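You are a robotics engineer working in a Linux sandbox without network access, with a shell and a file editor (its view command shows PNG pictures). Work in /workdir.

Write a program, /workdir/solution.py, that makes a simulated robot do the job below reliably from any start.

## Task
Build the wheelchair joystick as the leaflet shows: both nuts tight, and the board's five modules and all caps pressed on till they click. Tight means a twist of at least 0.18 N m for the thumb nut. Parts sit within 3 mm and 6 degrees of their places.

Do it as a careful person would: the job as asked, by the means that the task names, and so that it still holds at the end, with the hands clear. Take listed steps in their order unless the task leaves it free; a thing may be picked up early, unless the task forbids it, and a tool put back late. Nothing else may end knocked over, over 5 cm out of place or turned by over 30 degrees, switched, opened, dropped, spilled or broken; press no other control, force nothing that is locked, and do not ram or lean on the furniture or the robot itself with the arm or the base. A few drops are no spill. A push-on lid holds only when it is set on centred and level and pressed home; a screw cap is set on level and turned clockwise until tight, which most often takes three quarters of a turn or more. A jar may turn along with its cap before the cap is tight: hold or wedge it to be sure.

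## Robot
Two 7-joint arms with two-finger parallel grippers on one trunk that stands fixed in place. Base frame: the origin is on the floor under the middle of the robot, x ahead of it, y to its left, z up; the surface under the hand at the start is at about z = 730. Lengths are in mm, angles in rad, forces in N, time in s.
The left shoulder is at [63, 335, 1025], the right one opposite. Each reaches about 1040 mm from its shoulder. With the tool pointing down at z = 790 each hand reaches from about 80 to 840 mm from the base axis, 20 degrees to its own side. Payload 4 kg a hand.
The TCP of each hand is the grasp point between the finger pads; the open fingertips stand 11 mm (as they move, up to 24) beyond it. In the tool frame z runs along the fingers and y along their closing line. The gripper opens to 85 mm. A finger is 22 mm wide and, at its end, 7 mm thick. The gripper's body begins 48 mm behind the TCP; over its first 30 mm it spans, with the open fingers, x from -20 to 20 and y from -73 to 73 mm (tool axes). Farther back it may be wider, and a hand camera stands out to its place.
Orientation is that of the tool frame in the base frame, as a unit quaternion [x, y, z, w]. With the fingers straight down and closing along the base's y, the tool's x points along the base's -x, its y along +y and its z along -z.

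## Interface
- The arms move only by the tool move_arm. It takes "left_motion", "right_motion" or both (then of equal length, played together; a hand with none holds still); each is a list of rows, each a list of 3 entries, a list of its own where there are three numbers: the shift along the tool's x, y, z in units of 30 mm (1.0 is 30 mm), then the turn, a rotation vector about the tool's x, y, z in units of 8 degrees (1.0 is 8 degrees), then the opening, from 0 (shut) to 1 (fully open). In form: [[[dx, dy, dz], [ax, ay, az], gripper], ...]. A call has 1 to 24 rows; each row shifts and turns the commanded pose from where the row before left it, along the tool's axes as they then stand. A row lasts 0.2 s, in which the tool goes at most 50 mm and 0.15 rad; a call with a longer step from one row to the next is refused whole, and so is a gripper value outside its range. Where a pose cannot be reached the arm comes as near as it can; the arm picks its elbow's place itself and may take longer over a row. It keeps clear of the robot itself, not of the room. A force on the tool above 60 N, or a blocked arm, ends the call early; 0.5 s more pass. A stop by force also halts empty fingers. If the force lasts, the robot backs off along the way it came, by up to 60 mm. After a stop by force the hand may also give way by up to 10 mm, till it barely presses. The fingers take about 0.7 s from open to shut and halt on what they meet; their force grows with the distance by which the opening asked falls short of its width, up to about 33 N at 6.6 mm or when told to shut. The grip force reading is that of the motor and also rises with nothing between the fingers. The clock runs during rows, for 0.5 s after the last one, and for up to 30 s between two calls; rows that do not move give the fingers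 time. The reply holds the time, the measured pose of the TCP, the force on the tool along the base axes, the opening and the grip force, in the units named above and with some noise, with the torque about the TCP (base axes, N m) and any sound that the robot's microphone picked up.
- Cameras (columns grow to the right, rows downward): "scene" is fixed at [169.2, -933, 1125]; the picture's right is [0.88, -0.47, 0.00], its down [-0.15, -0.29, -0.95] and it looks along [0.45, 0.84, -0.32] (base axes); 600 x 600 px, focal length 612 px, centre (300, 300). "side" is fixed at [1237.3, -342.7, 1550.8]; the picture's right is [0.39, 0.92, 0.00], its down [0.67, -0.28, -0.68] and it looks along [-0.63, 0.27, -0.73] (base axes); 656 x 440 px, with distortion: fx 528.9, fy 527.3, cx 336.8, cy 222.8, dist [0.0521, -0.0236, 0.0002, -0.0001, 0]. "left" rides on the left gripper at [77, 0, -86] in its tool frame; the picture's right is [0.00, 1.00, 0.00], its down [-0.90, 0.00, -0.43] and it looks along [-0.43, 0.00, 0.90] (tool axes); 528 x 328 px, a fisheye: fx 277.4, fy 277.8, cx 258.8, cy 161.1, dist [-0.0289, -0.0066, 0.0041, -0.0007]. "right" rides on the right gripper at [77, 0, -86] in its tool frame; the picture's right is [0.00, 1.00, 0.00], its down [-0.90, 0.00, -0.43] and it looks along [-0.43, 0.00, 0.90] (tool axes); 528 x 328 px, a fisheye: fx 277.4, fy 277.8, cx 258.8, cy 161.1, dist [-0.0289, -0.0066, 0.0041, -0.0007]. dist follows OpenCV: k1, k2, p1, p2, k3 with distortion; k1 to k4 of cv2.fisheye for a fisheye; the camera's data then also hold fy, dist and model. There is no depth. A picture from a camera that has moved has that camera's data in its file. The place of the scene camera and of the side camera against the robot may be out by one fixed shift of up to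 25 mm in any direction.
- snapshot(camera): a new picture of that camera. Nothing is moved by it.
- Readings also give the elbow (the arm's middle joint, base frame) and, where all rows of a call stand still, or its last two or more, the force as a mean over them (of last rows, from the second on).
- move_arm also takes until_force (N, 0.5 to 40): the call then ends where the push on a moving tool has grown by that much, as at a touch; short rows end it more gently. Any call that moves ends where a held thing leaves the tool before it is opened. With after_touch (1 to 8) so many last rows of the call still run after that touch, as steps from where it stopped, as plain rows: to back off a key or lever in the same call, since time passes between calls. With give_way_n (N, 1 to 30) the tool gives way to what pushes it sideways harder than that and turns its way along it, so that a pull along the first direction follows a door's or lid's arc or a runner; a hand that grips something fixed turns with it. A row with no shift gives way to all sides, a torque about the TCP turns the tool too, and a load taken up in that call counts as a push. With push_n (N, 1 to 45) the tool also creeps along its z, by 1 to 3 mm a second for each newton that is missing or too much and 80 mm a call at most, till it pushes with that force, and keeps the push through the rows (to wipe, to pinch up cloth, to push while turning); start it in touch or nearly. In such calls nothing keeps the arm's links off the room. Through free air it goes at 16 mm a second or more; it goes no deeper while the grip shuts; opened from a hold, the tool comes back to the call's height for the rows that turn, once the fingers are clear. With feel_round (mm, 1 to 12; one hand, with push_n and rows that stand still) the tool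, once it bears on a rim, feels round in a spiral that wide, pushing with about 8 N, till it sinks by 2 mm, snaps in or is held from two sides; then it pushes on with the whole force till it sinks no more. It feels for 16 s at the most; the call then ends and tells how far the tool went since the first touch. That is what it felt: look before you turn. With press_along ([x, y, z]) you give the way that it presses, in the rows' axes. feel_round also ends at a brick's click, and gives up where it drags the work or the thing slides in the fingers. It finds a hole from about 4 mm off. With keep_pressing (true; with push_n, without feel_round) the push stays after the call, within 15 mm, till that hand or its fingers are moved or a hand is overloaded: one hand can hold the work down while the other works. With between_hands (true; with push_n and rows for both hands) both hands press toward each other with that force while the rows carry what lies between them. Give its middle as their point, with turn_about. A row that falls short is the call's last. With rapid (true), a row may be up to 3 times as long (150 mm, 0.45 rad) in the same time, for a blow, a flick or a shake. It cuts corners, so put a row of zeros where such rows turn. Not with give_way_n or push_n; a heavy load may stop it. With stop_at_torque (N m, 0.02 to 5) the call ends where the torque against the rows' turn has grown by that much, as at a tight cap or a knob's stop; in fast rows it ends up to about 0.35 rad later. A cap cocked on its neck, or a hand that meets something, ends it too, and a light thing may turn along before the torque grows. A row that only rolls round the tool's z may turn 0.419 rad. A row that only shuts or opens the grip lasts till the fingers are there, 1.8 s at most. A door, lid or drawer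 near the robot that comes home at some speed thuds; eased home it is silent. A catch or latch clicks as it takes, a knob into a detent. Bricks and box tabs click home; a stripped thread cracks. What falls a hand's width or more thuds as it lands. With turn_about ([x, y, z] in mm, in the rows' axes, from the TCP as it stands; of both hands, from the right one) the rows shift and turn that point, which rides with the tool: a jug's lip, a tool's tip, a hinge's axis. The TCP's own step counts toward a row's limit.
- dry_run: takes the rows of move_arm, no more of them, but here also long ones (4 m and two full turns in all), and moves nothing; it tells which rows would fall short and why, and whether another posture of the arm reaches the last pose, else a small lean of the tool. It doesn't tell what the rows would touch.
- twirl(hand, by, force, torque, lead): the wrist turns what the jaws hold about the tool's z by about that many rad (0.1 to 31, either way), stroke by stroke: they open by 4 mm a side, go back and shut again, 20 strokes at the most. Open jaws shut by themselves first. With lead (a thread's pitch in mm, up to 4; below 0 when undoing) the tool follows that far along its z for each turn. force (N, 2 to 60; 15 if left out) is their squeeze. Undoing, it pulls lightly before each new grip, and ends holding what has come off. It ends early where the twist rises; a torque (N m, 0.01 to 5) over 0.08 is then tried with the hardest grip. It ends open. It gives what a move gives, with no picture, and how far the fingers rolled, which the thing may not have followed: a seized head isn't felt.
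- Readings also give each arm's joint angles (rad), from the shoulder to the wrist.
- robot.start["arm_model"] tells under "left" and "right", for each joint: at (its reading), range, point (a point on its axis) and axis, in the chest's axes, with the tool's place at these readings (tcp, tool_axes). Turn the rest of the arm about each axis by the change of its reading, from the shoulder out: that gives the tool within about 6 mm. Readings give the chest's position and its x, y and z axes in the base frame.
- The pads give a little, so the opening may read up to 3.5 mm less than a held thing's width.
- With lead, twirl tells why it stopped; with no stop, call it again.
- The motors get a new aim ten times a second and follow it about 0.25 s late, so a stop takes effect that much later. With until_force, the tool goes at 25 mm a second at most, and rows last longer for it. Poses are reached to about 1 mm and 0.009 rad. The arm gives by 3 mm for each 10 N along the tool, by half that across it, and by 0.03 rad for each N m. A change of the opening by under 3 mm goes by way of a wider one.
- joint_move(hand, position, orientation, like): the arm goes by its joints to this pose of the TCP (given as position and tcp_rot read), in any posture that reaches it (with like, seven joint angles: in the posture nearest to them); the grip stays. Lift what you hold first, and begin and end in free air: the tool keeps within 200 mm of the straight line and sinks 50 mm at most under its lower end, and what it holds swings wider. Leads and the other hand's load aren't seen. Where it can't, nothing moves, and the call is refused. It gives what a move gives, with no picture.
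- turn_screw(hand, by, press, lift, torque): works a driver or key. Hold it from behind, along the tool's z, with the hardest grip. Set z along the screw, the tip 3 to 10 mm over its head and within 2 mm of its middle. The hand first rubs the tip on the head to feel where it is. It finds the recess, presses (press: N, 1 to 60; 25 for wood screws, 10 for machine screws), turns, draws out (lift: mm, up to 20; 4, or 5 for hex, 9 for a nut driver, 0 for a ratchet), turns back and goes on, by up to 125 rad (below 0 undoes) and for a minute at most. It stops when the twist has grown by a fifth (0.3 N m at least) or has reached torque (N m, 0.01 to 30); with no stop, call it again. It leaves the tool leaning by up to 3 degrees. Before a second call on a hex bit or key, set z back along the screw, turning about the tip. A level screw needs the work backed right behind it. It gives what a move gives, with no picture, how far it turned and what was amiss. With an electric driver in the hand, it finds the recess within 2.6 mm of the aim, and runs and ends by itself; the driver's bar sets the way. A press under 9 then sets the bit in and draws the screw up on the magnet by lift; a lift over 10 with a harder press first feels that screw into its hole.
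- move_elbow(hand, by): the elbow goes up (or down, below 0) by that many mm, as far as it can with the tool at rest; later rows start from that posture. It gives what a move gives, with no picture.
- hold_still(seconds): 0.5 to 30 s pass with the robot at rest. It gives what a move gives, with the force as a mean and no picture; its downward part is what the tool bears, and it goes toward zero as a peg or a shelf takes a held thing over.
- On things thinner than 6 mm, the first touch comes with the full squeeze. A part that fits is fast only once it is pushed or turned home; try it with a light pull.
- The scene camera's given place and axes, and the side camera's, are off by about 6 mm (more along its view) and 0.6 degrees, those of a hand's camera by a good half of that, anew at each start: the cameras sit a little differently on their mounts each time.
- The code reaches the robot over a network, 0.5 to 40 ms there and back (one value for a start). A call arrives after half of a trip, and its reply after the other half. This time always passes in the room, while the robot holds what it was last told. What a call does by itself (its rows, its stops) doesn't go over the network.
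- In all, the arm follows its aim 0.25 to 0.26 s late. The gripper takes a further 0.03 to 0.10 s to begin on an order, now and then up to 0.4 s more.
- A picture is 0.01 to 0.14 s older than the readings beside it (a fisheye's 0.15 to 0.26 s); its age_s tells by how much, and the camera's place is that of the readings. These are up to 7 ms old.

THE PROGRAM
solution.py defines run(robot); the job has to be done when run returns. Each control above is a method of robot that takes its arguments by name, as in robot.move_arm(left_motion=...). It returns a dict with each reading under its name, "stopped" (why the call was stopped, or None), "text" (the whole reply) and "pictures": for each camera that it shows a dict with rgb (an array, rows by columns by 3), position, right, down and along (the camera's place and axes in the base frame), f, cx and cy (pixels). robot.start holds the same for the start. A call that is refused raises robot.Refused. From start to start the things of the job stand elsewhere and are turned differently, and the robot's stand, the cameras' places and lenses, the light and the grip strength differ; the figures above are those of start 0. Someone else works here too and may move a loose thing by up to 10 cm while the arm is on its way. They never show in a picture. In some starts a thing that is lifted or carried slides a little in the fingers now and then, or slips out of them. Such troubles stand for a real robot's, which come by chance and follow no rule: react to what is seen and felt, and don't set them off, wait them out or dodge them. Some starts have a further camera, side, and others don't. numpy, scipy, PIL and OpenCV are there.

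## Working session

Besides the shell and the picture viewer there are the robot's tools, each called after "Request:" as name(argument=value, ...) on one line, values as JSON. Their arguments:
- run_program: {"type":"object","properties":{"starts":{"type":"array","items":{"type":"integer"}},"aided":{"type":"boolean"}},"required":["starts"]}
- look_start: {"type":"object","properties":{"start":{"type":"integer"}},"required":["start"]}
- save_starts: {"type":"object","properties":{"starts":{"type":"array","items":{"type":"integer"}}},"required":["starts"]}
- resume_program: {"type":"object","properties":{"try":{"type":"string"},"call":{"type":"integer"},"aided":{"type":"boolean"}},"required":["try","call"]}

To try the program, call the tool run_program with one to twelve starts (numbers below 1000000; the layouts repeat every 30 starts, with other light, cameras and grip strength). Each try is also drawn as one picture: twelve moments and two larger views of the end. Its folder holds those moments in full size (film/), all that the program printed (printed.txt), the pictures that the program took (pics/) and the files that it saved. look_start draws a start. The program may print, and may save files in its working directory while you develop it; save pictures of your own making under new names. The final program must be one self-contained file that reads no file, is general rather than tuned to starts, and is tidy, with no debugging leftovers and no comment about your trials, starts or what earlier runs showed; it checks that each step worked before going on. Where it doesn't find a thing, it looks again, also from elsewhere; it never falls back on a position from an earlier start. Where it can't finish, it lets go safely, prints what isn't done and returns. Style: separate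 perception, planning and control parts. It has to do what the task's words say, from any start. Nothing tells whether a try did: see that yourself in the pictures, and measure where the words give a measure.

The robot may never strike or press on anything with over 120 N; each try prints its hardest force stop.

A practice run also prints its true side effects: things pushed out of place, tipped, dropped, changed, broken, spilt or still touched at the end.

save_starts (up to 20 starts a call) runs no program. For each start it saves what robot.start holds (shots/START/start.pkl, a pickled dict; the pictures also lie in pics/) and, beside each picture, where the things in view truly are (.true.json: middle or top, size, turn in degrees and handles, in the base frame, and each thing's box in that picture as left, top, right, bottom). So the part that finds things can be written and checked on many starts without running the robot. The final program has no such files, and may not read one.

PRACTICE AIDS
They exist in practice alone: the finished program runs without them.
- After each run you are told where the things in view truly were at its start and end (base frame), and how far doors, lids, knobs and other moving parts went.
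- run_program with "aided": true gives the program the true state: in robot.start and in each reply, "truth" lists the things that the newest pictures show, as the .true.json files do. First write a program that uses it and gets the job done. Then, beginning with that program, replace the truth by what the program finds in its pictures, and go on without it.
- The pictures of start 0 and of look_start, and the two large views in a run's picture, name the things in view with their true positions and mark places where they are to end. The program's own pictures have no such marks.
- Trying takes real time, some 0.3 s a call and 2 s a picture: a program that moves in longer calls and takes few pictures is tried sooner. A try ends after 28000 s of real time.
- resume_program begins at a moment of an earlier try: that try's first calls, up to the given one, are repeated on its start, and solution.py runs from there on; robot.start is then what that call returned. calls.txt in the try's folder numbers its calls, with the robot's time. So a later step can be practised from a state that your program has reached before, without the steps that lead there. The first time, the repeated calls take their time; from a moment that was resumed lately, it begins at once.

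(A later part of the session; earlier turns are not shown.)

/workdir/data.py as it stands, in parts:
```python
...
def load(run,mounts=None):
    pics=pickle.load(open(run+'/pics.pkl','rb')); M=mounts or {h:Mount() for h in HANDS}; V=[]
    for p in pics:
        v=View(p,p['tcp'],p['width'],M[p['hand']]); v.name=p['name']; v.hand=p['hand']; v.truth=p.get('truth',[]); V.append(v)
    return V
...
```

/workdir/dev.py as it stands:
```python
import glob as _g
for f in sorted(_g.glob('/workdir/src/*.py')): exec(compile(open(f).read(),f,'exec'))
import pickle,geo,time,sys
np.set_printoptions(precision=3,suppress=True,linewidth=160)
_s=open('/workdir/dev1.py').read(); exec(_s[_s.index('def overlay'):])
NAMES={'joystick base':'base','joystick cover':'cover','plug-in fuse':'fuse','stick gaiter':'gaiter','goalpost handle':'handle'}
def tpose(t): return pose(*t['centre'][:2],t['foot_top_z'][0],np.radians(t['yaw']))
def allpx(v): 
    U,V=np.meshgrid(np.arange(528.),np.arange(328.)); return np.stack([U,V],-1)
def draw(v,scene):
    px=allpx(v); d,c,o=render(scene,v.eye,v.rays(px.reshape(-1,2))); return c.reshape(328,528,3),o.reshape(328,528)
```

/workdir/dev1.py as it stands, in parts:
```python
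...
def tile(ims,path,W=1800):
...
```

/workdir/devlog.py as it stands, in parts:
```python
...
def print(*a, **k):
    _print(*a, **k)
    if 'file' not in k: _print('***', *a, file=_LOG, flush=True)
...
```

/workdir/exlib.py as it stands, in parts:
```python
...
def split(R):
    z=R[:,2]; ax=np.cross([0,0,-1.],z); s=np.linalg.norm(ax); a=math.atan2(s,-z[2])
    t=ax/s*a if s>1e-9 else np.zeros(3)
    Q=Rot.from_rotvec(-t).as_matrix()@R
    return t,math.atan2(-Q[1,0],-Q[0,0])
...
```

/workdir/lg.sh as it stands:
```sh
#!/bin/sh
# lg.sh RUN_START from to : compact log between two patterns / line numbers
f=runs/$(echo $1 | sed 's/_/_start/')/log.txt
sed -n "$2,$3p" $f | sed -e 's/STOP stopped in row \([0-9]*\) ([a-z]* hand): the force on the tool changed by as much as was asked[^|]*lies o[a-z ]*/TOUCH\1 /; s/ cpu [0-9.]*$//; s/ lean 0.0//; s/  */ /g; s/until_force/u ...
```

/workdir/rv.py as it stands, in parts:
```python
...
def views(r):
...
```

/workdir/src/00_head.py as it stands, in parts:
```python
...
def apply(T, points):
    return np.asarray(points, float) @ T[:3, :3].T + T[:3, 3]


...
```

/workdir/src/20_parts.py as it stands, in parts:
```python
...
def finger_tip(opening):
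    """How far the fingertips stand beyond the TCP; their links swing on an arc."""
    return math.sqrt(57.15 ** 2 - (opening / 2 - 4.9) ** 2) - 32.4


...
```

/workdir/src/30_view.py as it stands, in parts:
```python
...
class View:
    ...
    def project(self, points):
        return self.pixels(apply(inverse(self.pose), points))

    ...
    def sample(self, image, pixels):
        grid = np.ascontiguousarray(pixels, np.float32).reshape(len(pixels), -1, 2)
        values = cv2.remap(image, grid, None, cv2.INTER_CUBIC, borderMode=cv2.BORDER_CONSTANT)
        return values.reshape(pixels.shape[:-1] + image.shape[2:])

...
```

Request:
run_program(starts=[4,8,12,14], aided=true)

```text
start 4: the program ran to its end; ended at 1260 s after 675 calls; force stops 0; side effects: none; picture: runs/016_start4/film.png
truly, at the start (base frame, mm): joystick base middle [583.0, -76.0, 760.0], turned 59.0 degrees; stick unit middle [432.0, -78.0, 777.0], turned -35.0 degrees; centring cone middle [469.0, 268.0, 736.0], turned -170.0 degrees; stick gaiter middle [762.0, -279.0, 745.0], turned -91.0 degrees; gaiter ring middle [704.0, -360.0, 735.0], turned 61.0 degrees; goalpost handle middle [875.0, -296.0, 748.0], turned 120.0 degrees; circuit board middle [609.0, 274.0, 748.0], turned -77.0 degrees; joystick cover middle [841.0, 285.0, 752.0], turned 15.0 degrees; handle cap middle [753.0, 8.0, 739.0], turned -14.0 degrees; plug-in fuse middle [397.0, 166.0, 739.0], turned -18.0 degrees; radio module middle [614.0, 387.0, 740.0], turned 34.0 degrees; buzzer middle [563.0, 105.0, 738.0], turned 117.0 degrees; relay middle [613.0, 174.0, 739.0], turned -39.0 degrees; display middle [659.0, 395.0, 744.0], turned 125.0 degrees; thumb nut middle [439.0, -17.0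, 737.0], turned 50.0 degrees; thumb nut middle [654.0, -239.0, 737.0], turned 26.0 degrees
truly, at the end (base frame, mm): joystick base middle [584.0, -75.0, 760.0], turned 59.0 degrees; stick unit middle [556.0, -122.0, 787.0], turned -31.0 degrees; centring cone middle [557.0, -122.0, 768.0], turned 160.0 degrees; stick gaiter middle [557.0, -122.0, 793.0], turned -76.0 degrees; gaiter ring middle [557.0, -122.0, 786.0], turned 75.0 degrees; goalpost handle middle [556.0, -121.0, 829.0], turned -121.0 degrees; circuit board middle [600.0, -47.0, 752.0], turned 59.0 degrees; joystick cover middle [586.0, -74.0, 762.0], turned 59.0 degrees; handle cap middle [556.0, -122.0, 832.0], turned -16.0 degrees; plug-in fuse middle [619.0, -16.0, 761.0], turned 59.0 degrees; radio module middle [627.0, -2.0, 762.0], turned 59.0 degrees; buzzer middle [608.0, -34.0, 759.0], turned 100.0 degrees; relay middle [595.0, -55.0, 761.0], turned 60.0 degrees; display middle [582.0, -77.0, 765.0], turned 60.0 degrees; thumb nut middle [637.0, 13.0, 785.0], turned 79.0 degrees; thumb nut middle [532.0, -162.0, 785.0], turned 23.0 degrees
Fitted the stick unit.
Fitted the centring cone.
Fitted the circuit board.
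Fitted the buzzer.
Fitted the fuse.
Fitted the radio module.
Fitted the display.
Fitted the relay.
Fitted the cover.
Fitted the first thumb nut.
Fitted the second thumb nut.
Fitted the blue cap.
Fitted the red cap.
Fitted the green cap.
Fitted the yellow cap.
Fitted the gaiter.
Fitted the gaiter ring.
Fitted the handle.
Fitted the handle cap.
The joystick is built.
time 1260 calls 675 pics 135 cpu 181

start 8: the program ran to its end; ended at 1141 s after 639 calls; force stops 0; side effects: none; picture: runs/016_start8/film.png
truly, at the start (base frame, mm): joystick base middle [506.0, -24.0, 760.0], turned -90.0 degrees; stick unit middle [676.0, 4.0, 777.0], turned 20.0 degrees; centring cone middle [327.0, -20.0, 736.0], turned -75.0 degrees; stick gaiter middle [341.0, -242.0, 745.0], turned -145.0 degrees; gaiter ring middle [416.0, -459.0, 735.0], turned 57.0 degrees; goalpost handle middle [814.0, -354.0, 748.0], turned -150.0 degrees; circuit board middle [454.0, 266.0, 748.0], turned -86.0 degrees; joystick cover middle [628.0, 188.0, 752.0], turned 71.0 degrees; handle cap middle [584.0, -252.0, 739.0], turned 93.0 degrees; plug-in fuse middle [588.0, 396.0, 739.0], turned 122.0 degrees; radio module middle [467.0, 442.0, 740.0], turned -140.0 degrees; buzzer middle [618.0, 433.0, 738.0], turned 174.0 degrees; relay middle [511.0, 140.0, 739.0], turned -78.0 degrees; display middle [550.0, 351.0, 744.0], turned 165.0 degrees; thumb nut middle [406.0, -4.0, 737.0], turned 104.0 degrees; thumb nut middle [460.0, -260.0, 737.0], turned 156.0 degrees
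truly, at the end (base frame, mm): joystick base middle [506.0, -26.0, 760.0], turned -92.0 degrees; stick unit middle [508.0, 29.0, 787.0], turned -2.0 degrees; centring cone middle [508.0, 29.0, 768.0], turned -61.0 degrees; stick gaiter middle [508.0, 29.0, 793.0], turned -117.0 degrees; gaiter ring middle [508.0, 29.0, 786.0], turned 71.0 degrees; goalpost handle middle [507.0, 30.0, 829.0], turned -92.0 degrees; circuit board middle [505.0, -59.0, 752.0], turned -92.0 degrees; joystick cover middle [506.0, -27.0, 762.0], turned -92.0 degrees; handle cap middle [508.0, 29.0, 832.0], turned 121.0 degrees; plug-in fuse middle [504.0, -95.0, 761.0], turned 88.0 degrees; buzzer middle [504.0, -74.0, 759.0], turned 112.0 degrees; relay middle [505.0, -49.0, 761.0], turned -92.0 degrees; display middle [506.0, -23.0, 765.0], turned 88.0 degrees; thumb nut middle [509.0, 76.0, 785.0], turned 72.0 degrees; thumb nut middle [503.0, -128.0, 785.0], turned 173.0 degrees; key cap middle [490.0, -63.0, 786.0], turned 115.0 degrees
Fitted the stick unit.
Fitted the centring cone.
Fitted the circuit board.
Fitted the buzzer.
Fitted the fuse.
Fitted the radio module.
Fitted the display.
Fitted the relay.
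Fitted the cover.
Fitted the first thumb nut.
Fitted the second thumb nut.
Fitted the blue cap.
Fitted the red cap.
Fitted the green cap.
Fitted the yellow cap.
Fitted the gaiter.
Fitted the gaiter ring.
Fitted the handle.
Fitted the handle cap.
The joystick is built.
time 1141 calls 639 pics 131 cpu 168

start 12: the program ran to its end; ended at 1336 s after 716 calls; force stops 0; side effects: none; picture: runs/016_start12/film.png
truly, at the start (base frame, mm): joystick base middle [543.0, -17.0, 760.0], turned 113.0 degrees; stick unit middle [396.0, 201.0, 777.0], turned 96.0 degrees; centring cone middle [336.0, -155.0, 736.0], turned 50.0 degrees; stick gaiter middle [461.0, -437.0, 745.0], turned 118.0 degrees; gaiter ring middle [413.0, -145.0, 735.0], turned -18.0 degrees; goalpost handle middle [617.0, -533.0, 748.0], turned -97.0 degrees; circuit board middle [479.0, 201.0, 748.0], turned -99.0 degrees; joystick cover middle [746.0, 277.0, 752.0], turned -11.0 degrees; handle cap middle [359.0, -541.0, 739.0], turned 2.0 degrees; plug-in fuse middle [608.0, 187.0, 739.0], turned -104.0 degrees; radio module middle [404.0, 64.0, 740.0], turned 170.0 degrees; buzzer middle [564.0, 328.0, 738.0], turned 103.0 degrees; relay middle [448.0, 372.0, 739.0], turned 113.0 degrees; display middle [349.0, 416.0, 744.0], turned 178.0 degrees; thumb nut middle [327.0, 71.0, 737.0], turned 119.0 degrees; thumb nut middle [533.0, -395.0, 737.0], turned -71.0 degrees
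truly, at the end (base frame, mm): joystick base middle [541.0, -17.0, 760.0], turned 113.0 degrees; stick unit middle [561.0, -68.0, 787.0], turned 23.0 degrees; centring cone middle [561.0, -68.0, 768.0], turned 56.0 degrees; stick gaiter middle [561.0, -68.0, 793.0], turned 155.0 degrees; gaiter ring middle [560.0, -68.0, 786.0], turned -25.0 degrees; goalpost handle middle [561.0, -68.0, 829.0], turned -68.0 degrees; circuit board middle [529.0, 11.0, 752.0], turned 113.0 degrees; joystick cover middle [541.0, -18.0, 762.0], turned 112.0 degrees; handle cap middle [359.0, -541.0, 739.0], turned 2.0 degrees; plug-in fuse middle [515.0, 45.0, 761.0], turned -67.0 degrees; radio module middle [509.0, 59.0, 762.0], turned 113.0 degrees; buzzer middle [523.0, 25.0, 759.0], turned 65.0 degrees; relay middle [533.0, 2.0, 761.0], turned 113.0 degrees; display middle [543.0, -22.0, 765.0], turned 113.0 degrees; thumb nut middle [580.0, -112.0, 785.0], turned 42.0 degrees; thumb nut middle [501.0, 77.0, 785.0], turned -25.0 degrees
Fitted the stick unit.
Fitted the centring cone.
Fitted the circuit board.
Fitted the buzzer.
Fitted the fuse.
Fitted the radio module.
Fitted the display.
Fitted the relay.
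Setback: the cover slipped out of the fingers.
Fitted the cover.
Fitted the first thumb nut.
Fitted the second thumb nut.
Fitted the blue cap.
Fitted the red cap.
Fitted the green cap.
Fitted the yellow cap.
Fitted the gaiter.
Fitted the gaiter ring.
Fitted the handle.
Setback: the handle cap is not between the fingers.
Setback: the handle cap is not between the fingers.
Setback: the fingers did not shut on the handle cap.
Setback: the handle cap is not between the fingers.
Setback: the handle cap is not between the fingers.
Setback: the handle cap is not between the fingers.
Setback: the handle cap is not between the fingers.
Setback: the handle cap is not between the fingers.
Setback: the handle cap is not between the fingers.
Stopped: the handle cap could not be fitted. Not fitted: handle cap.
time 1336 calls 716 pics 145 cpu 221

start 14: the program ran to its end; ended at 1271 s after 690 calls; force stops 0; side effects: none; picture: runs/016_start14/film.png
truly, at the start (base frame, mm): joystick base middle [459.0, 4.0, 760.0], turned -90.0 degrees; stick unit middle [319.0, 65.0, 777.0], turned -122.0 degrees; centring cone middle [275.0, -173.0, 736.0], turned -145.0 degrees; stick gaiter middle [567.0, -311.0, 745.0], turned -164.0 degrees; gaiter ring middle [536.0, -413.0, 735.0], turned 47.0 degrees; goalpost handle middle [403.0, -212.0, 748.0], turned -119.0 degrees; circuit board middle [457.0, 293.0, 748.0], turned -81.0 degrees; joystick cover middle [585.0, 152.0, 752.0], turned -110.0 degrees; handle cap middle [358.0, -308.0, 739.0], turned 73.0 degrees; plug-in fuse middle [573.0, 314.0, 739.0], turned 148.0 degrees; radio module middle [262.0, 136.0, 740.0], turned 108.0 degrees; buzzer middle [389.0, 201.0, 738.0], turned 122.0 degrees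; relay middle [387.0, 115.0, 739.0], turned -100.0 degrees; display middle [385.0, 488.0, 744.0], turned -93.0 degrees; thumb nut middle [404.0, -379.0, 737.0], turned -79.0 degrees; thumb nut middle [279.0, -110.0, 737.0], turned 109.0 degrees
truly, at the end (base frame, mm): joystick base middle [460.0, 5.0, 760.0], turned -92.0 degrees; stick unit middle [462.0, 61.0, 787.0], turned -92.0 degrees; centring cone middle [461.0, 60.0, 768.0], turned -117.0 degrees; stick gaiter middle [462.0, 60.0, 793.0], turned -121.0 degrees; gaiter ring middle [462.0, 60.0, 786.0], turned 106.0 degrees; goalpost handle middle [461.0, 61.0, 829.0], turned -92.0 degrees; circuit board middle [460.0, -26.0, 752.0], turned -92.0 degrees; joystick cover middle [461.0, 5.0, 762.0], turned -92.0 degrees; handle cap middle [462.0, 61.0, 832.0], turned 115.0 degrees; plug-in fuse middle [458.0, -62.0, 761.0], turned 88.0 degrees; radio module middle [458.0, -77.0, 762.0], turned 88.0 degrees; buzzer middle [459.0, -41.0, 759.0], turned 105.0 degrees; relay middle [460.0, -16.0, 761.0], turned 88.0 degrees; display middle [461.0, 10.0, 765.0], turned -92.0 degrees; thumb nut middle [463.0, 107.0, 785.0], turned -18.0 degrees; thumb nut middle [457.0, -97.0, 785.0], turned 67.0 degrees
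Fitted the stick unit.
Fitted the centring cone.
Fitted the circuit board.
Fitted the buzzer.
Fitted the fuse.
Fitted the radio module.
Fitted the display.
Fitted the relay.
Fitted the cover.
Fitted the first thumb nut.
Fitted the second thumb nut.
Fitted the blue cap.
Fitted the red cap.
Fitted the green cap.
Setback: the yellow cap did not go onto its seat.
Fitted the yellow cap.
Fitted the gaiter.
Fitted the gaiter ring.
Fitted the handle.
Fitted the handle cap.
The joystick is built.
time 1271 calls 690 pics 134 cpu 171
```

```bash
cd /workdir; for s in 4 8 12 14; do echo; echo == $s; grep "XX" runs/016_start$s/log.txt | sed "s/XX //; s/ w[0-9.]*$//; s/\[.fingers rolled: //; s/'stopped: the twist at the wrist rose to the torque asked for'\]/ROSE/; s/strokes: //; s/'//g; s/ yaw / /; s/\.0 g/ g/; s/slow T//" | awk '{if($1=="stopped")printf "\n%s: ",$3; $NF=""; printf "%s| ", $0}'; done
```

```text
== 4

g0: stopped 94 | gripped 94 | 0.07 90 | 0.09 87 | 0.09 85 | 0.07 84 | 0.04 84 | 0.01 84 | -0.00 84 | 0.13 84 | 0.09 82 | open 82 | twirl 0.20 0.035, 2, ROSE 80 | twirl 0.25 0.035, 2, ROSE 80 | fast 1.2 T0.23 79 | open 79 | fast 1.2 T0.09 79 | open 79 | fast 2.4 T0.15 78 | open 78 | 
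g0: stopped 31 | twirl 0.20 0.017, 2, ROSE 27 | twirl 0.25 0.192, 2, ROSE 24 | fast 1.2 T-0.17 24 | open 24 | fast 1.2 T-0.15 23 | open 23 | gripped 23 | -0.03 23 | -0.06 23 | 0.09 23 | 0.21 23 | 0.08 23 | 0.12 23 | 0.07 23 | -0.03 23 | -0.05 23 | open 23 | fast 1.2 T-0.05 23 | open 23 | 
== 8

g0: stopped -157 | gripped -157 | 0.08 -161 | 0.11 -165 | 0.15 -169 | 0.18 -173 | 0.25 -176 | 0.26 -180 | 0.32 177 | 0.32 176 | 0.29 176 | open 176 | twirl 0.20 0.0, 2, ROSE 176 | twirl 0.25 0.0, 2, ROSE 175 | fast 1.2 T0.32 175 | open 175 | fast 1.2 T0.37 174 | open 174 | fast 2.4 T0.25 173 | open 173 | 
g0: stopped 99 | twirl 0.20 0.017, 2, ROSE 92 | twirl 0.25 0.035, 2, ROSE 88 | fast 1.2 T0.39 76 | open 76 | fast 1.2 T0.12 75 | open 75 | gripped 75 | 0.16 75 | 0.30 74 | 0.25 74 | 0.08 74 | 0.03 74 | 0.20 74 | 0.39 73 | 0.46 72 | 0.46 72 | open 72 | fast 1.2 T0.22 72 | open 72 | 
== 12

g0: stopped -11 | gripped -11 | 0.15 -14 | 0.19 -17 | 0.14 -17 | 0.05 -17 | -0.02 -17 | 0.18 -17 | 0.21 -18 | 0.21 -20 | 0.24 -22 | open -22 | twirl 0.20 0.0, 2, ROSE -23 | twirl 0.25 0.017, 2, ROSE -23 | fast 1.2 T0.06 -24 | open -24 | fast 1.2 T0.18 -24 | open -24 | fast 2.4 T-0.02 -25 | open -25 | 
g0: stopped 58 | twirl 0.20 0.017, 2, ROSE 46 | twirl 0.25 0.017, 2, ROSE 45 | fast 1.2 T0.31 44 | open 44 | fast 1.2 T0.42 44 | open 44 | gripped 44 | 0.17 43 | 0.25 43 | 0.27 43 | 0.23 43 | 0.17 42 | 0.12 42 | 0.07 42 | 0.09 42 | 0.17 42 | open 42 | fast 1.2 T0.38 42 | open 42 | 
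== 14

g0: stopped 94 | gripped 94 | 0.10 91 | 0.10 87 | 0.12 84 | 0.21 81 | 0.10 78 | 0.11 75 | 0.20 73 | 0.26 70 | 0.24 70 | open 70 | twirl 0.20 0.0, 2, ROSE 70 | twirl 0.25 0.017, 2, ROSE 70 | fast 1.2 T0.37 68 | open 68 | fast 1.2 T-0.06 67 | open 67 | fast 2.4 T0.29 66 | open 66 | 
g0: stopped 2 | twirl 0.20 0.017, 2, ROSE 0 | twirl 0.25 0.017, 2, ROSE -3 | fast 1.2 T0.02 -17 | open -17 | fast 1.2 T0.13 -17 | open -17 | gripped -17 | 0.18 -17 | 0.17 -17 | -0.01 -17 | 0.02 -17 | 0.25 -17 | 0.34 -18 | 0.25 -18 | 0.24 -18 | 0.19 -18 | open -18 | fast 1.2 T-0.01 -19 | open -19 | 
```

```bash
cd /workdir && ./lg.sh 016_12 '/Fitted the handle\./' '/Stopped/' 170 | head -42; ./lg.sh 016_14 '/Fitted the green cap/' '/Fitted the yellow/' 170 | head -44
```

```text
*** Fitted the handle.
 > plan_transfer handle cap left cost 2.6 open 34.0 ferry to [440 14]
#629 t1122 r pick.use.park.travel.move r14 p[399.7 -520.8 981.1] e[-0.3 -0.8 1.1] y-2.20 w40.1 F[-1.1 0.7 0.1] Tz0.01 
#630 t1122 l pick.travel.move r1 p[399.9 519.0 981.0] e[0.0 0.1 0.1] y2.20 w74.5 F[0.1 -0.4 0.0] Tz0.02 
#631 t1126 l pick.travel.move r16 p[218.8 437.9 802.1] e[0.0 -1.0 0.8] y1.58 w34.4 F[0.5 0.1 -0.5] Tz0.00 
#632 t1126 PIC 127 left pick.look
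 > locate handle cap [194.5 383.7 730.0] yaw -0.0 moved [-24.3 -0.7] TRUE thumb nut [501 77] z778 yaw -25 tilt 0
 > review []
 > plan_transfer handle cap left cost 3.0 open 34.0 ferry to [438 17]
#633 t1135 l pick.travel.move r24 p[212.7 400.5 883.4] y-2.47 w34.4 F[0.1 -0.4 -0.3] Tz0.01 
#634 t1140 l pick.travel.move r22 p[209.3 368.9 766.5] e[0.3 -0.3 -1.0] y-0.78 w34.4 F[-0.1 0.2 -1.0] Tz0.00 
#635 t1141 l pick.advance r2 uf=4 p[203.4 374.3 761.3] e[-1.0 0.6 0.1] y-0.79 w34.4 F[0.3 -0.1 0.1] Tz-0.01 
#636 t1142 l pick.move r4 p[203.7 375.5 759.2] e[0.8 0.3 0.1] y-0.78 w34.4 F[-0.2 0.1 -0.1] Tz0.00 
#637 t1142 PIC 128 left pick.look
 > still_there handle cap False score 0.07 off [-8.1 8.1]
*** Setback: the handle cap is not between the fingers.
#638 t1144 l recover.set_opening r1 p[203.7 375.5 759.2] e[0.8 0.3 0.1] y-0.78 w42.4 F[0.0 -0.1 -0.1] Tz0.02 
#639 t1145 l recover.withdraw.move r5 p[218.5 361.3 780.4] e[-0.4 0.8 0.1] y-0.78 w42.4 F[0.3 -0.4 0.5] Tz-0.03 
 > plan_transfer handle cap left cost 3.0 open 34.0 ferry to [438 17]
#640 t1149 l pick.travel.move r1 p[218.3 361.7 800.6] e[-0.2 0.4 -0.7] y-0.78 w42.4 F[-0.1 -0.2 -0.8] Tz0.03 
#641 t1151 l pick.travel.move r5 p[233.3 344.8 802.2] e[0.2 -0.3 0.9] y-0.78 w34.4 F[0.1 -0.4 0.3] Tz0.01 
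#642 t1151 PIC 129 left pick.look
 > locate handle cap [169.4 401.5 730.0] yaw -0.0 moved [-25.1 17.9] TRUE thumb nut [501 77] z778 yaw -25 tilt 0
 > review []
 > plan_transfer handle cap left cost 3.2 open 34.0 ferry to [440 14]
#643 t1160 l pick.travel.move r24 p[197.1 387.5 884.7] y-3.03 w34.4 F[-0.5 0.4 0.0] Tz0.02 
#644 t1165 l pick.travel.move r22 p[168.5 420.5 768.9] e[-0.9 -1.5 1.4] y1.57 w34.4 F[0.4 -0.2 -0.8] Tz0.01 
#645 t1165 l pick.advance r2 uf=4 p[168.3 420.3 768.1] e[-1.1 4.7 6.9] y1.57 w34.4 F[-0.2 0.0 -0.6] Tz-0.04 left hand out of reach, approached as far as the arm can: row 
#646 t1166 l pick.move r6 p[168.3 420.2 768.0] e[-1.1 6.8 8.9] y1.57 w34.4 F[0.7 0.1 -0.4] Tz-0.01 left hand out of reach, approached as far as the arm can: row 1 (row 1:
#647 t1166 PIC 130 left pick.look
 > still_there handle cap False score 0.78 off [-8.1 2.6]
*** Setback: the handle cap is not between the fingers.
#648 t1167 l recover.set_opening r1 p[168.3 420.3 768.1] e[-1.1 6.9 9.0] y1.57 w42.4 F[0.0 0.3 0.2] Tz-0.01 
#649 t1169 l recover.withdraw.move r5 p[169.1 441.2 790.0] e[0.7 -0.3 0.7] y1.57 w42.4 F[0.1 0.2 0.3] Tz0.02 
 > plan_transfer handle cap left cost 3.2 open 34.0 ferry to [440 14]
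#650 t1173 l pick.travel.move r1 p[168.6 441.7 800.9] e[-0.5 0.5 -0.4] y1.57 w42.4 F[-1.3 0.2 0.3] Tz0.00 
#651 t1174 l pick.travel.move r5 p[170.3 456.3 801.7] e[0.9 0.2 0.4] y1.56 w34.4 F[0.1 0.4 0.5] Tz-0.01 
#652 t1174 PIC 131 left pick.look
 > locate handle cap [156.5 431.6 730.0] yaw 0.0 moved [-13.0 30.1] TRUE thumb nut [501 77] z778 yaw -25 tilt 0
 > review []
 > plan_transfer handle cap left cost 3.0 open 34.0 ferry to [438 17]
#653 t1183 l pick.travel.move r24 p[173.5 439.0 788.8] y-2.16 w34.4 F[0.9 0.7 0.4] Tz0.02 
*** Fitted the green cap.
 > plan_transfer yellow cap right cost 0.0 open 31.8 
#535 t989 r pick.travel.move r1 p[444.3 -29.0 865.8] e[-0.1 -0.1 -0.1] y-0.30 w26.8 F[-0.2 -0.1 -0.2] Tz0.00 
#536 t994 r pick.travel.move r24 p[423.4 -218.8 852.7] y2.69 w31.3 F[0.5 0.0 0.1] Tz0.01 
#537 t999 r pick.travel.move r18 p[411.1 -331.7 814.0] e[-2.3 -0.8 -2.6] y0.78 w31.3 F[0.5 0.1 -0.7] Tz0.00 
#538 t999 PIC 108 right pick.look
 > locate yellow cap [413.3 -330.8 730.0] yaw 0.0 moved [-0.0 0.2] TRUE handle cap [358 -308] z730 yaw 73 tilt 0
 > review []
 > plan_transfer yellow cap right cost 0.0 open 31.8 
#539 t1002 r pick.travel.move r6 p[413.7 -328.6 774.9] e[0.4 2.2 3.3] y0.78 w31.3 F[0.3 0.5 -0.3] Tz-0.03 
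#540 t1003 r pick.advance r4 uf=4 p[413.7 -332.0 758.0] e[0.4 -1.2 -1.6] y0.79 w31.3 F[0.9 0.0 1.1] Tz-0.04 
#541 t1005 r pick.move r4 p[413.1 -330.0 756.9] e[-0.2 0.8 0.3] y0.78 w31.3 F[-0.0 -0.0 0.3] Tz-0.08 
#542 t1005 PIC 109 right pick.look
 > still_there yellow cap True score 0.89 off [0.1 -0.1]
#543 t1006 r pick.set_opening r2 p[413.1 -330.0 756.9] e[-0.2 0.8 0.3] y0.78 w18.1 F[-0.1 -0.1 0.3] Tz0.04 
#544 t1007 r pick.move r2 p[413.2 -331.5 778.1] e[0.1 -1.5 -0.8] y0.78 w18.1 F[0.3 0.9 -0.1] Tz0.01 
#545 t1012 r aim.travel.move r19 p[443.0 -30.0 848.5] e[-0.6 -0.1 2.1] y1.53 w18.1 F[0.2 -0.1 -0.2] Tz-0.02 
#546 t1012 PIC 110 right aim.look
 > locate base [460.3 5.5 730.0] yaw -92.6 moved [0.4 -0.5] TRUE joystick base [459 6] z730 yaw -92 tilt 0
 > measure_seat yellow cap off [0.42 0.32 -0.00] [442.7 -58.1 778.5] yaw -92.3
#547 t1015 r travel.move r5 p[442.5 -60.6 839.1] e[-0.3 -2.7 -1.1] y1.53 w18.1 F[0.4 0.2 -0.3] Tz0.00 
#548 t1016 r advance r3 uf=4 p[443.4 -54.6 825.6] e[0.6 3.3 0.3] y1.53 w18.1 F[-0.2 0.6 0.1] Tz-0.04 
#549 t1017 r settle.move r3 p[442.9 -57.9 825.6] e[0.1 -0.0 0.3] y1.53 w18.1 F[-0.1 -0.0 -0.3] Tz-0.03 
#550 t1018 r settle.move r3 p[442.6 -57.9 824.5] e[-0.2 -0.0 -0.8] y1.53 w18.1 F[0.1 0.1 -0.1] Tz-0.02 
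#551 t1020 r lower.advance r7 uf=2.5 p[442.0 -57.5 809.2] e[-0.8 0.4 -0.2] y1.53 w18.1 F[0.3 0.2 -0.5] Tz0.00 
#552 t1022 r lower.advance r8 uf=2 p[442.4 -57.4 808.1] e[-0.4 0.5 7.7] y1.53 w18.1 F[-0.5 -1.0 0.6] Tz-0.01 TOUCH4 's line, as far along as t 
#553 t1024 r lower.push.advance r11 uf=12 p[442.0 -56.9 806.8] e[-0.4 0.5 11.6] y1.53 w18.1 F[-0.3 -0.8 2.0] Tz0.00 TOUCH8 's line, as far along as t 
#554 t1026 r lower.push.advance r12 uf=16 p[442.1 -56.8 805.0] e[0.1 0.1 12.2] y1.53 w18.1 F[-1.7 0.1 1.0] Tz-0.01 TOUCH9 's line, as far along as t 
#555 t1029 r lower.push.advance r14 uf=22 p[442.1 -56.9 804.8] y1.53 w18.1 F[-1.9 0.6 0.3] Tz0.02 TOUCH11 's line, as far along as 
#556 t1030 r withdraw.move r5 p[444.4 -58.3 825.5] e[2.3 -1.3 -0.8] y1.53 w18.1 F[-0.2 0.0 0.4] Tz0.02 
#557 t1033 r aim.travel.move r7 p[444.1 -29.5 846.7] e[0.4 0.8 0.3] y1.52 w18.1 F[-0.2 -0.1 -0.1] Tz0.01 
#558 t1033 PIC 111 right aim.look
 > locate base [460.5 5.6 730.0] yaw -92.6 moved [0.2 0.1] TRUE joystick base [459 6] z730 yaw -92 tilt 0
 > measure_seat yellow cap off [0.53 0.34 -0.00] [443.0 -58.2 778.5] yaw -92.2
#559 t1036 r travel.move r5 p[443.3 -57.7 841.6] e[0.3 0.2 1.4] y1.53 w18.1 F[-0.1 0.3 -0.2] Tz0.00 
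#560 t1037 r advance r4 uf=4 p[440.4 -57.6 824.2] e[-2.6 0.3 -1.1] y1.53 w18.1 F[0.0 0.9 -0.8] Tz0.01 
#561 t1038 r settle.move r3 p[442.7 -57.7 825.7] e[-0.3 0.2 0.4] y1.53 w18.1 F[0.2 -0.2 -0.1] Tz-0.01 
#562 t1040 r lower.advance r7 uf=2.5 p[442.2 -57.9 809.7] e[-0.8 -0.0 0.3] y1.53 w18.1 F[0.3 0.0 0.9] Tz0.02 
#563 t1041 r lower.advance r8 uf=2 p[442.8 -57.4 808.9] e[-0.2 0.5 8.5] y1.53 w18.1 F[-0.5 -0.2 0.1] Tz0.00 TOUCH3 's line, as far along as t 
#564 t1044 r lower.push.advance r12 uf=12 p[441.8 -57.1 806.3] e[-1.0 0.3 11.1] y1.53 w18.1 F[-0.9 -0.8 1.2] Tz-0.02 TOUCH10 's line, as far along as 
#565 t1046 r lower.push.advance r12 uf=16 p[442.0 -57.0 806.3] e[0.2 0.1 13.5] y1.53 w18.1 F[-3.0 0.0 2.3] Tz-0.03 TOUCH7 's line, as far along as t 
#566 t1049 r lower.push.advance r15 uf=22 p[442.5 -57.5 805.2] y1.53 w18.1 F[-2.6 1.2 2.0] Tz0.01 TOUCH13 's line, as far along as 
#567 t1050 r withdraw.move r5 p[444.8 -58.8 825.5] e[2.3 -1.2 -0.8] y1.53 w18.1 F[-0.3 0.0 -0.3] Tz-0.05 
*** Setback: the yellow cap did not go onto its seat.
```

```bash
cd /workdir && ./lg.sh 016_14 '/yellow cap did not/' '/Fitted the yellow/' 150 | grep -v "plan_\|review" | tail -22; grep -h "lower.*\(snap\)" runs/016_start*/log.txt | sed 's/fit.seat.lower.//' | awk '{print $4,$6,$9}' | sort | awk '{k=$1" "$2; a[k]=a[k]" "$3} END{for(k in a)print k,a[k]}'; python3 rv.py 016_12:0,1,2,3,4,5,127,129,131
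```

```text
#589 t1092 r lower.push.advance r11 uf=12 p[442.4 -56.9 805.6] e[-0.5 0.5 9.9] y1.53 w17.5 F[0.0 0.2 1.9] Tz0.00 TOUCH8 's line, as far along as t 
#590 t1094 r lower.push.advance r11 uf=16 p[442.5 -56.9 805.5] e[0.1 0.0 12.5] y1.53 w17.5 F[-1.1 -0.9 3.6] Tz0.00 TOUCH10 's line, as far along as 
#591 t1097 r lower.push.advance r14 uf=22 p[442.5 -57.3 804.3] y1.53 w17.5 F[-2.3 1.8 1.5] Tz0.03 TOUCH11 's line, as far along as 
#592 t1098 r withdraw.move r4 p[442.3 -58.8 822.6] e[-0.1 -1.5 -1.2] y1.53 w17.5 F[-0.1 -0.0 0.2] Tz0.03 
#593 t1101 r aim.travel.move r7 p[444.5 -29.0 848.4] e[0.4 1.4 1.5] y1.53 w17.5 F[-0.1 0.3 -0.1] Tz0.02 
#594 t1101 PIC 115 right aim.look
 > locate base [460.8 5.4 730.0] yaw -92.5 moved [0.2 0.0] TRUE joystick base [460 6] z730 yaw -92 tilt 0
 > measure_seat yellow cap off [0.43 0.32 -0.00] [443.4 -58.4 778.5] yaw -92.1
#595 t1103 r travel.move r6 p[443.4 -59.4 839.5] e[-0.0 -1.4 -0.7] y1.53 w17.5 F[-0.1 -0.2 -0.3] Tz-0.03 
#596 t1105 r advance r4 uf=4 p[443.7 -57.6 821.5] e[0.3 0.4 -1.3] y1.53 w17.5 F[0.5 -0.4 0.3] Tz0.01 
#597 t1106 r settle.move r3 p[442.8 -58.4 823.2] e[-0.6 -0.4 0.4] y1.53 w17.5 F[-0.1 0.0 0.1] Tz0.02 
#598 t1107 r settle.move r3 p[443.5 -57.6 823.2] e[0.1 0.4 0.4] y1.53 w17.5 F[0.5 0.0 -0.1] Tz0.00 
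#599 t1109 r lower.advance r6 uf=2.5 p[444.1 -57.3 810.8] e[0.7 0.7 0.9] y1.54 w17.5 F[0.0 0.2 0.2] Tz-0.03 
#600 t1110 r lower.advance r9 uf=2 p[443.7 -58.0 809.3] e[0.3 -0.0 8.4] y1.54 w17.5 F[-0.8 0.5 0.9] Tz-0.04 TOUCH3 's line, as far along as t 
#601 t1113 r lower.push.advance r12 uf=12 p[442.8 -56.9 805.4] e[-0.9 1.1 9.7] y1.54 w17.5 F[-1.1 0.2 1.1] Tz0.02 TOUCH10 's line, as far along as 
#602 t1115 r lower.push.advance r11 uf=16 p[443.0 -56.9 804.3] e[0.2 0.0 11.5] y1.54 w17.5 F[-1.9 0.7 0.5] Tz-0.02 TOUCH10 's line, as far along as he
#603 t1116 r fit.let_go.set_opening r2 p[441.1 -57.1 804.3] e[-1.7 -0.2 11.5] y1.55 w22.0 F[-4.3 1.6 1.4] Tz0.06 heard: pop
#604 t1118 r fit.withdraw.move r6 p[443.5 -59.0 864.1] e[2.7 -2.1 -0.2] y1.54 w22.3 F[-0.0 -0.3 0.0] Tz-0.03 
#605 t1118 PIC 116 right fit.look
 > locate base [460.8 5.3 730.0] yaw -92.0 moved [-0.0 -0.1] TRUE joystick base [460 5] z730 yaw -92 tilt 0
 > measure_fitted yellow cap [-0.7 0.9 -0.0] yaw 0.0
*** Fitted the yellow cap.
push.advance until_force=16  804.3] 804.7] 805.2]
advance until_force=2  783.2] 783.3] 783.6] 783.7] 784.0] 784.3] 784.7] 784.9] 785.2] 785.3] 787.2] 787.8]
push.advance until_force=12  783.3] 783.4] 783.8] 784.2] 784.2] 784.3] 785.7] 786.6] 803.6] 803.8] 804.0] 804.4] 804.5] 804.6] 804.7] 804.7] 805.0] 805.2] 805.2] 805.2] 805.7] 851.8] 851.9] 852.1]
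```

View /workdir/tmp/a.png

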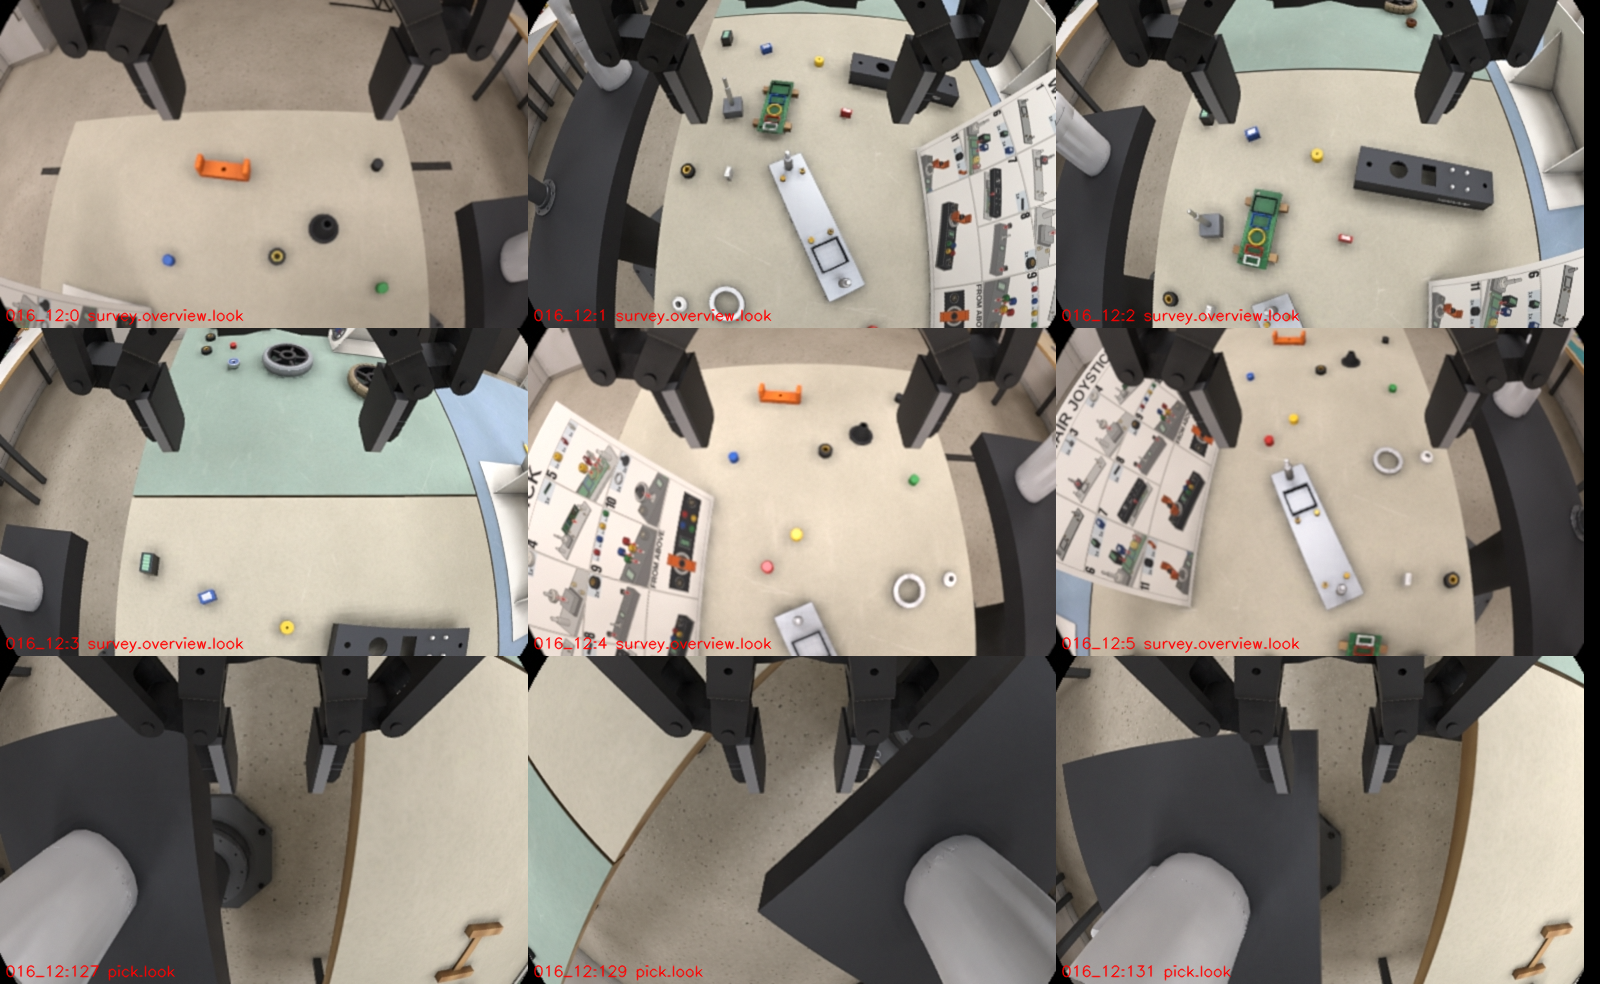

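```bash
cd /workdir && export OMP_NUM_THREADS=1 && cat > t21.py <<'E'
exec(open('rv.py').read().split("if __name__")[0])
V=views('016_14'); ims=[]
for i in (109,0):
    v=V[i]; half=v.opening/2; tip=finger_tip(v.opening); s=12
    y,z=np.meshgrid(np.arange(half-4,half+36,1/s),np.arange(tip-50,tip+6,1/s))
    for side in (1,-1):
        P=np.stack([np.full_like(y,11),side*y,z],-1); px=v.project(apply(v.tool,P)); im=v.sample(v.rgb,px)
        im=(255*(np.clip(im,0,255)/255)**0.55).astype(np.uint8)[...,::-1].copy()
        for t in (0,7.5,12): cv2.line(im,(int((4+t)*s),0),(int((4+t)*s),im.shape[0]),(0,0,255),1)
        for h in (0,5,10,15,20,37): cv2.line(im,(0,int((50-h)*s)),(im.shape[1],int((50-h)*s)),(0,255,0),1)
        ims.append(im)
tile(ims[:3],'tmp/a.png',1600)
import json
X=[]
for n in range(30):
    for f in glob.glob('shots/%d/pics/*.true.json'%n):
        t=json.load(open(f)); t=t if isinstance(t,list) else t.get('things',t)
        X+=[(round(q['centre'][0]),round(q['centre'][1])) for q in t if 'centre' in q]
X=np.array(X); print(X.min(0),X.max(0))
E
python3 t21.py; grep -h "let_go" runs/016_start*/log.txt | grep "fit.let_go" | awk '{print $9,$(NF-6),$(NF-5),$(NF-4),$(NF-3),$(NF-2)}' | grep "^80[3-6]" | head -20
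```

```text
[ 249 -628] [904 522]
```

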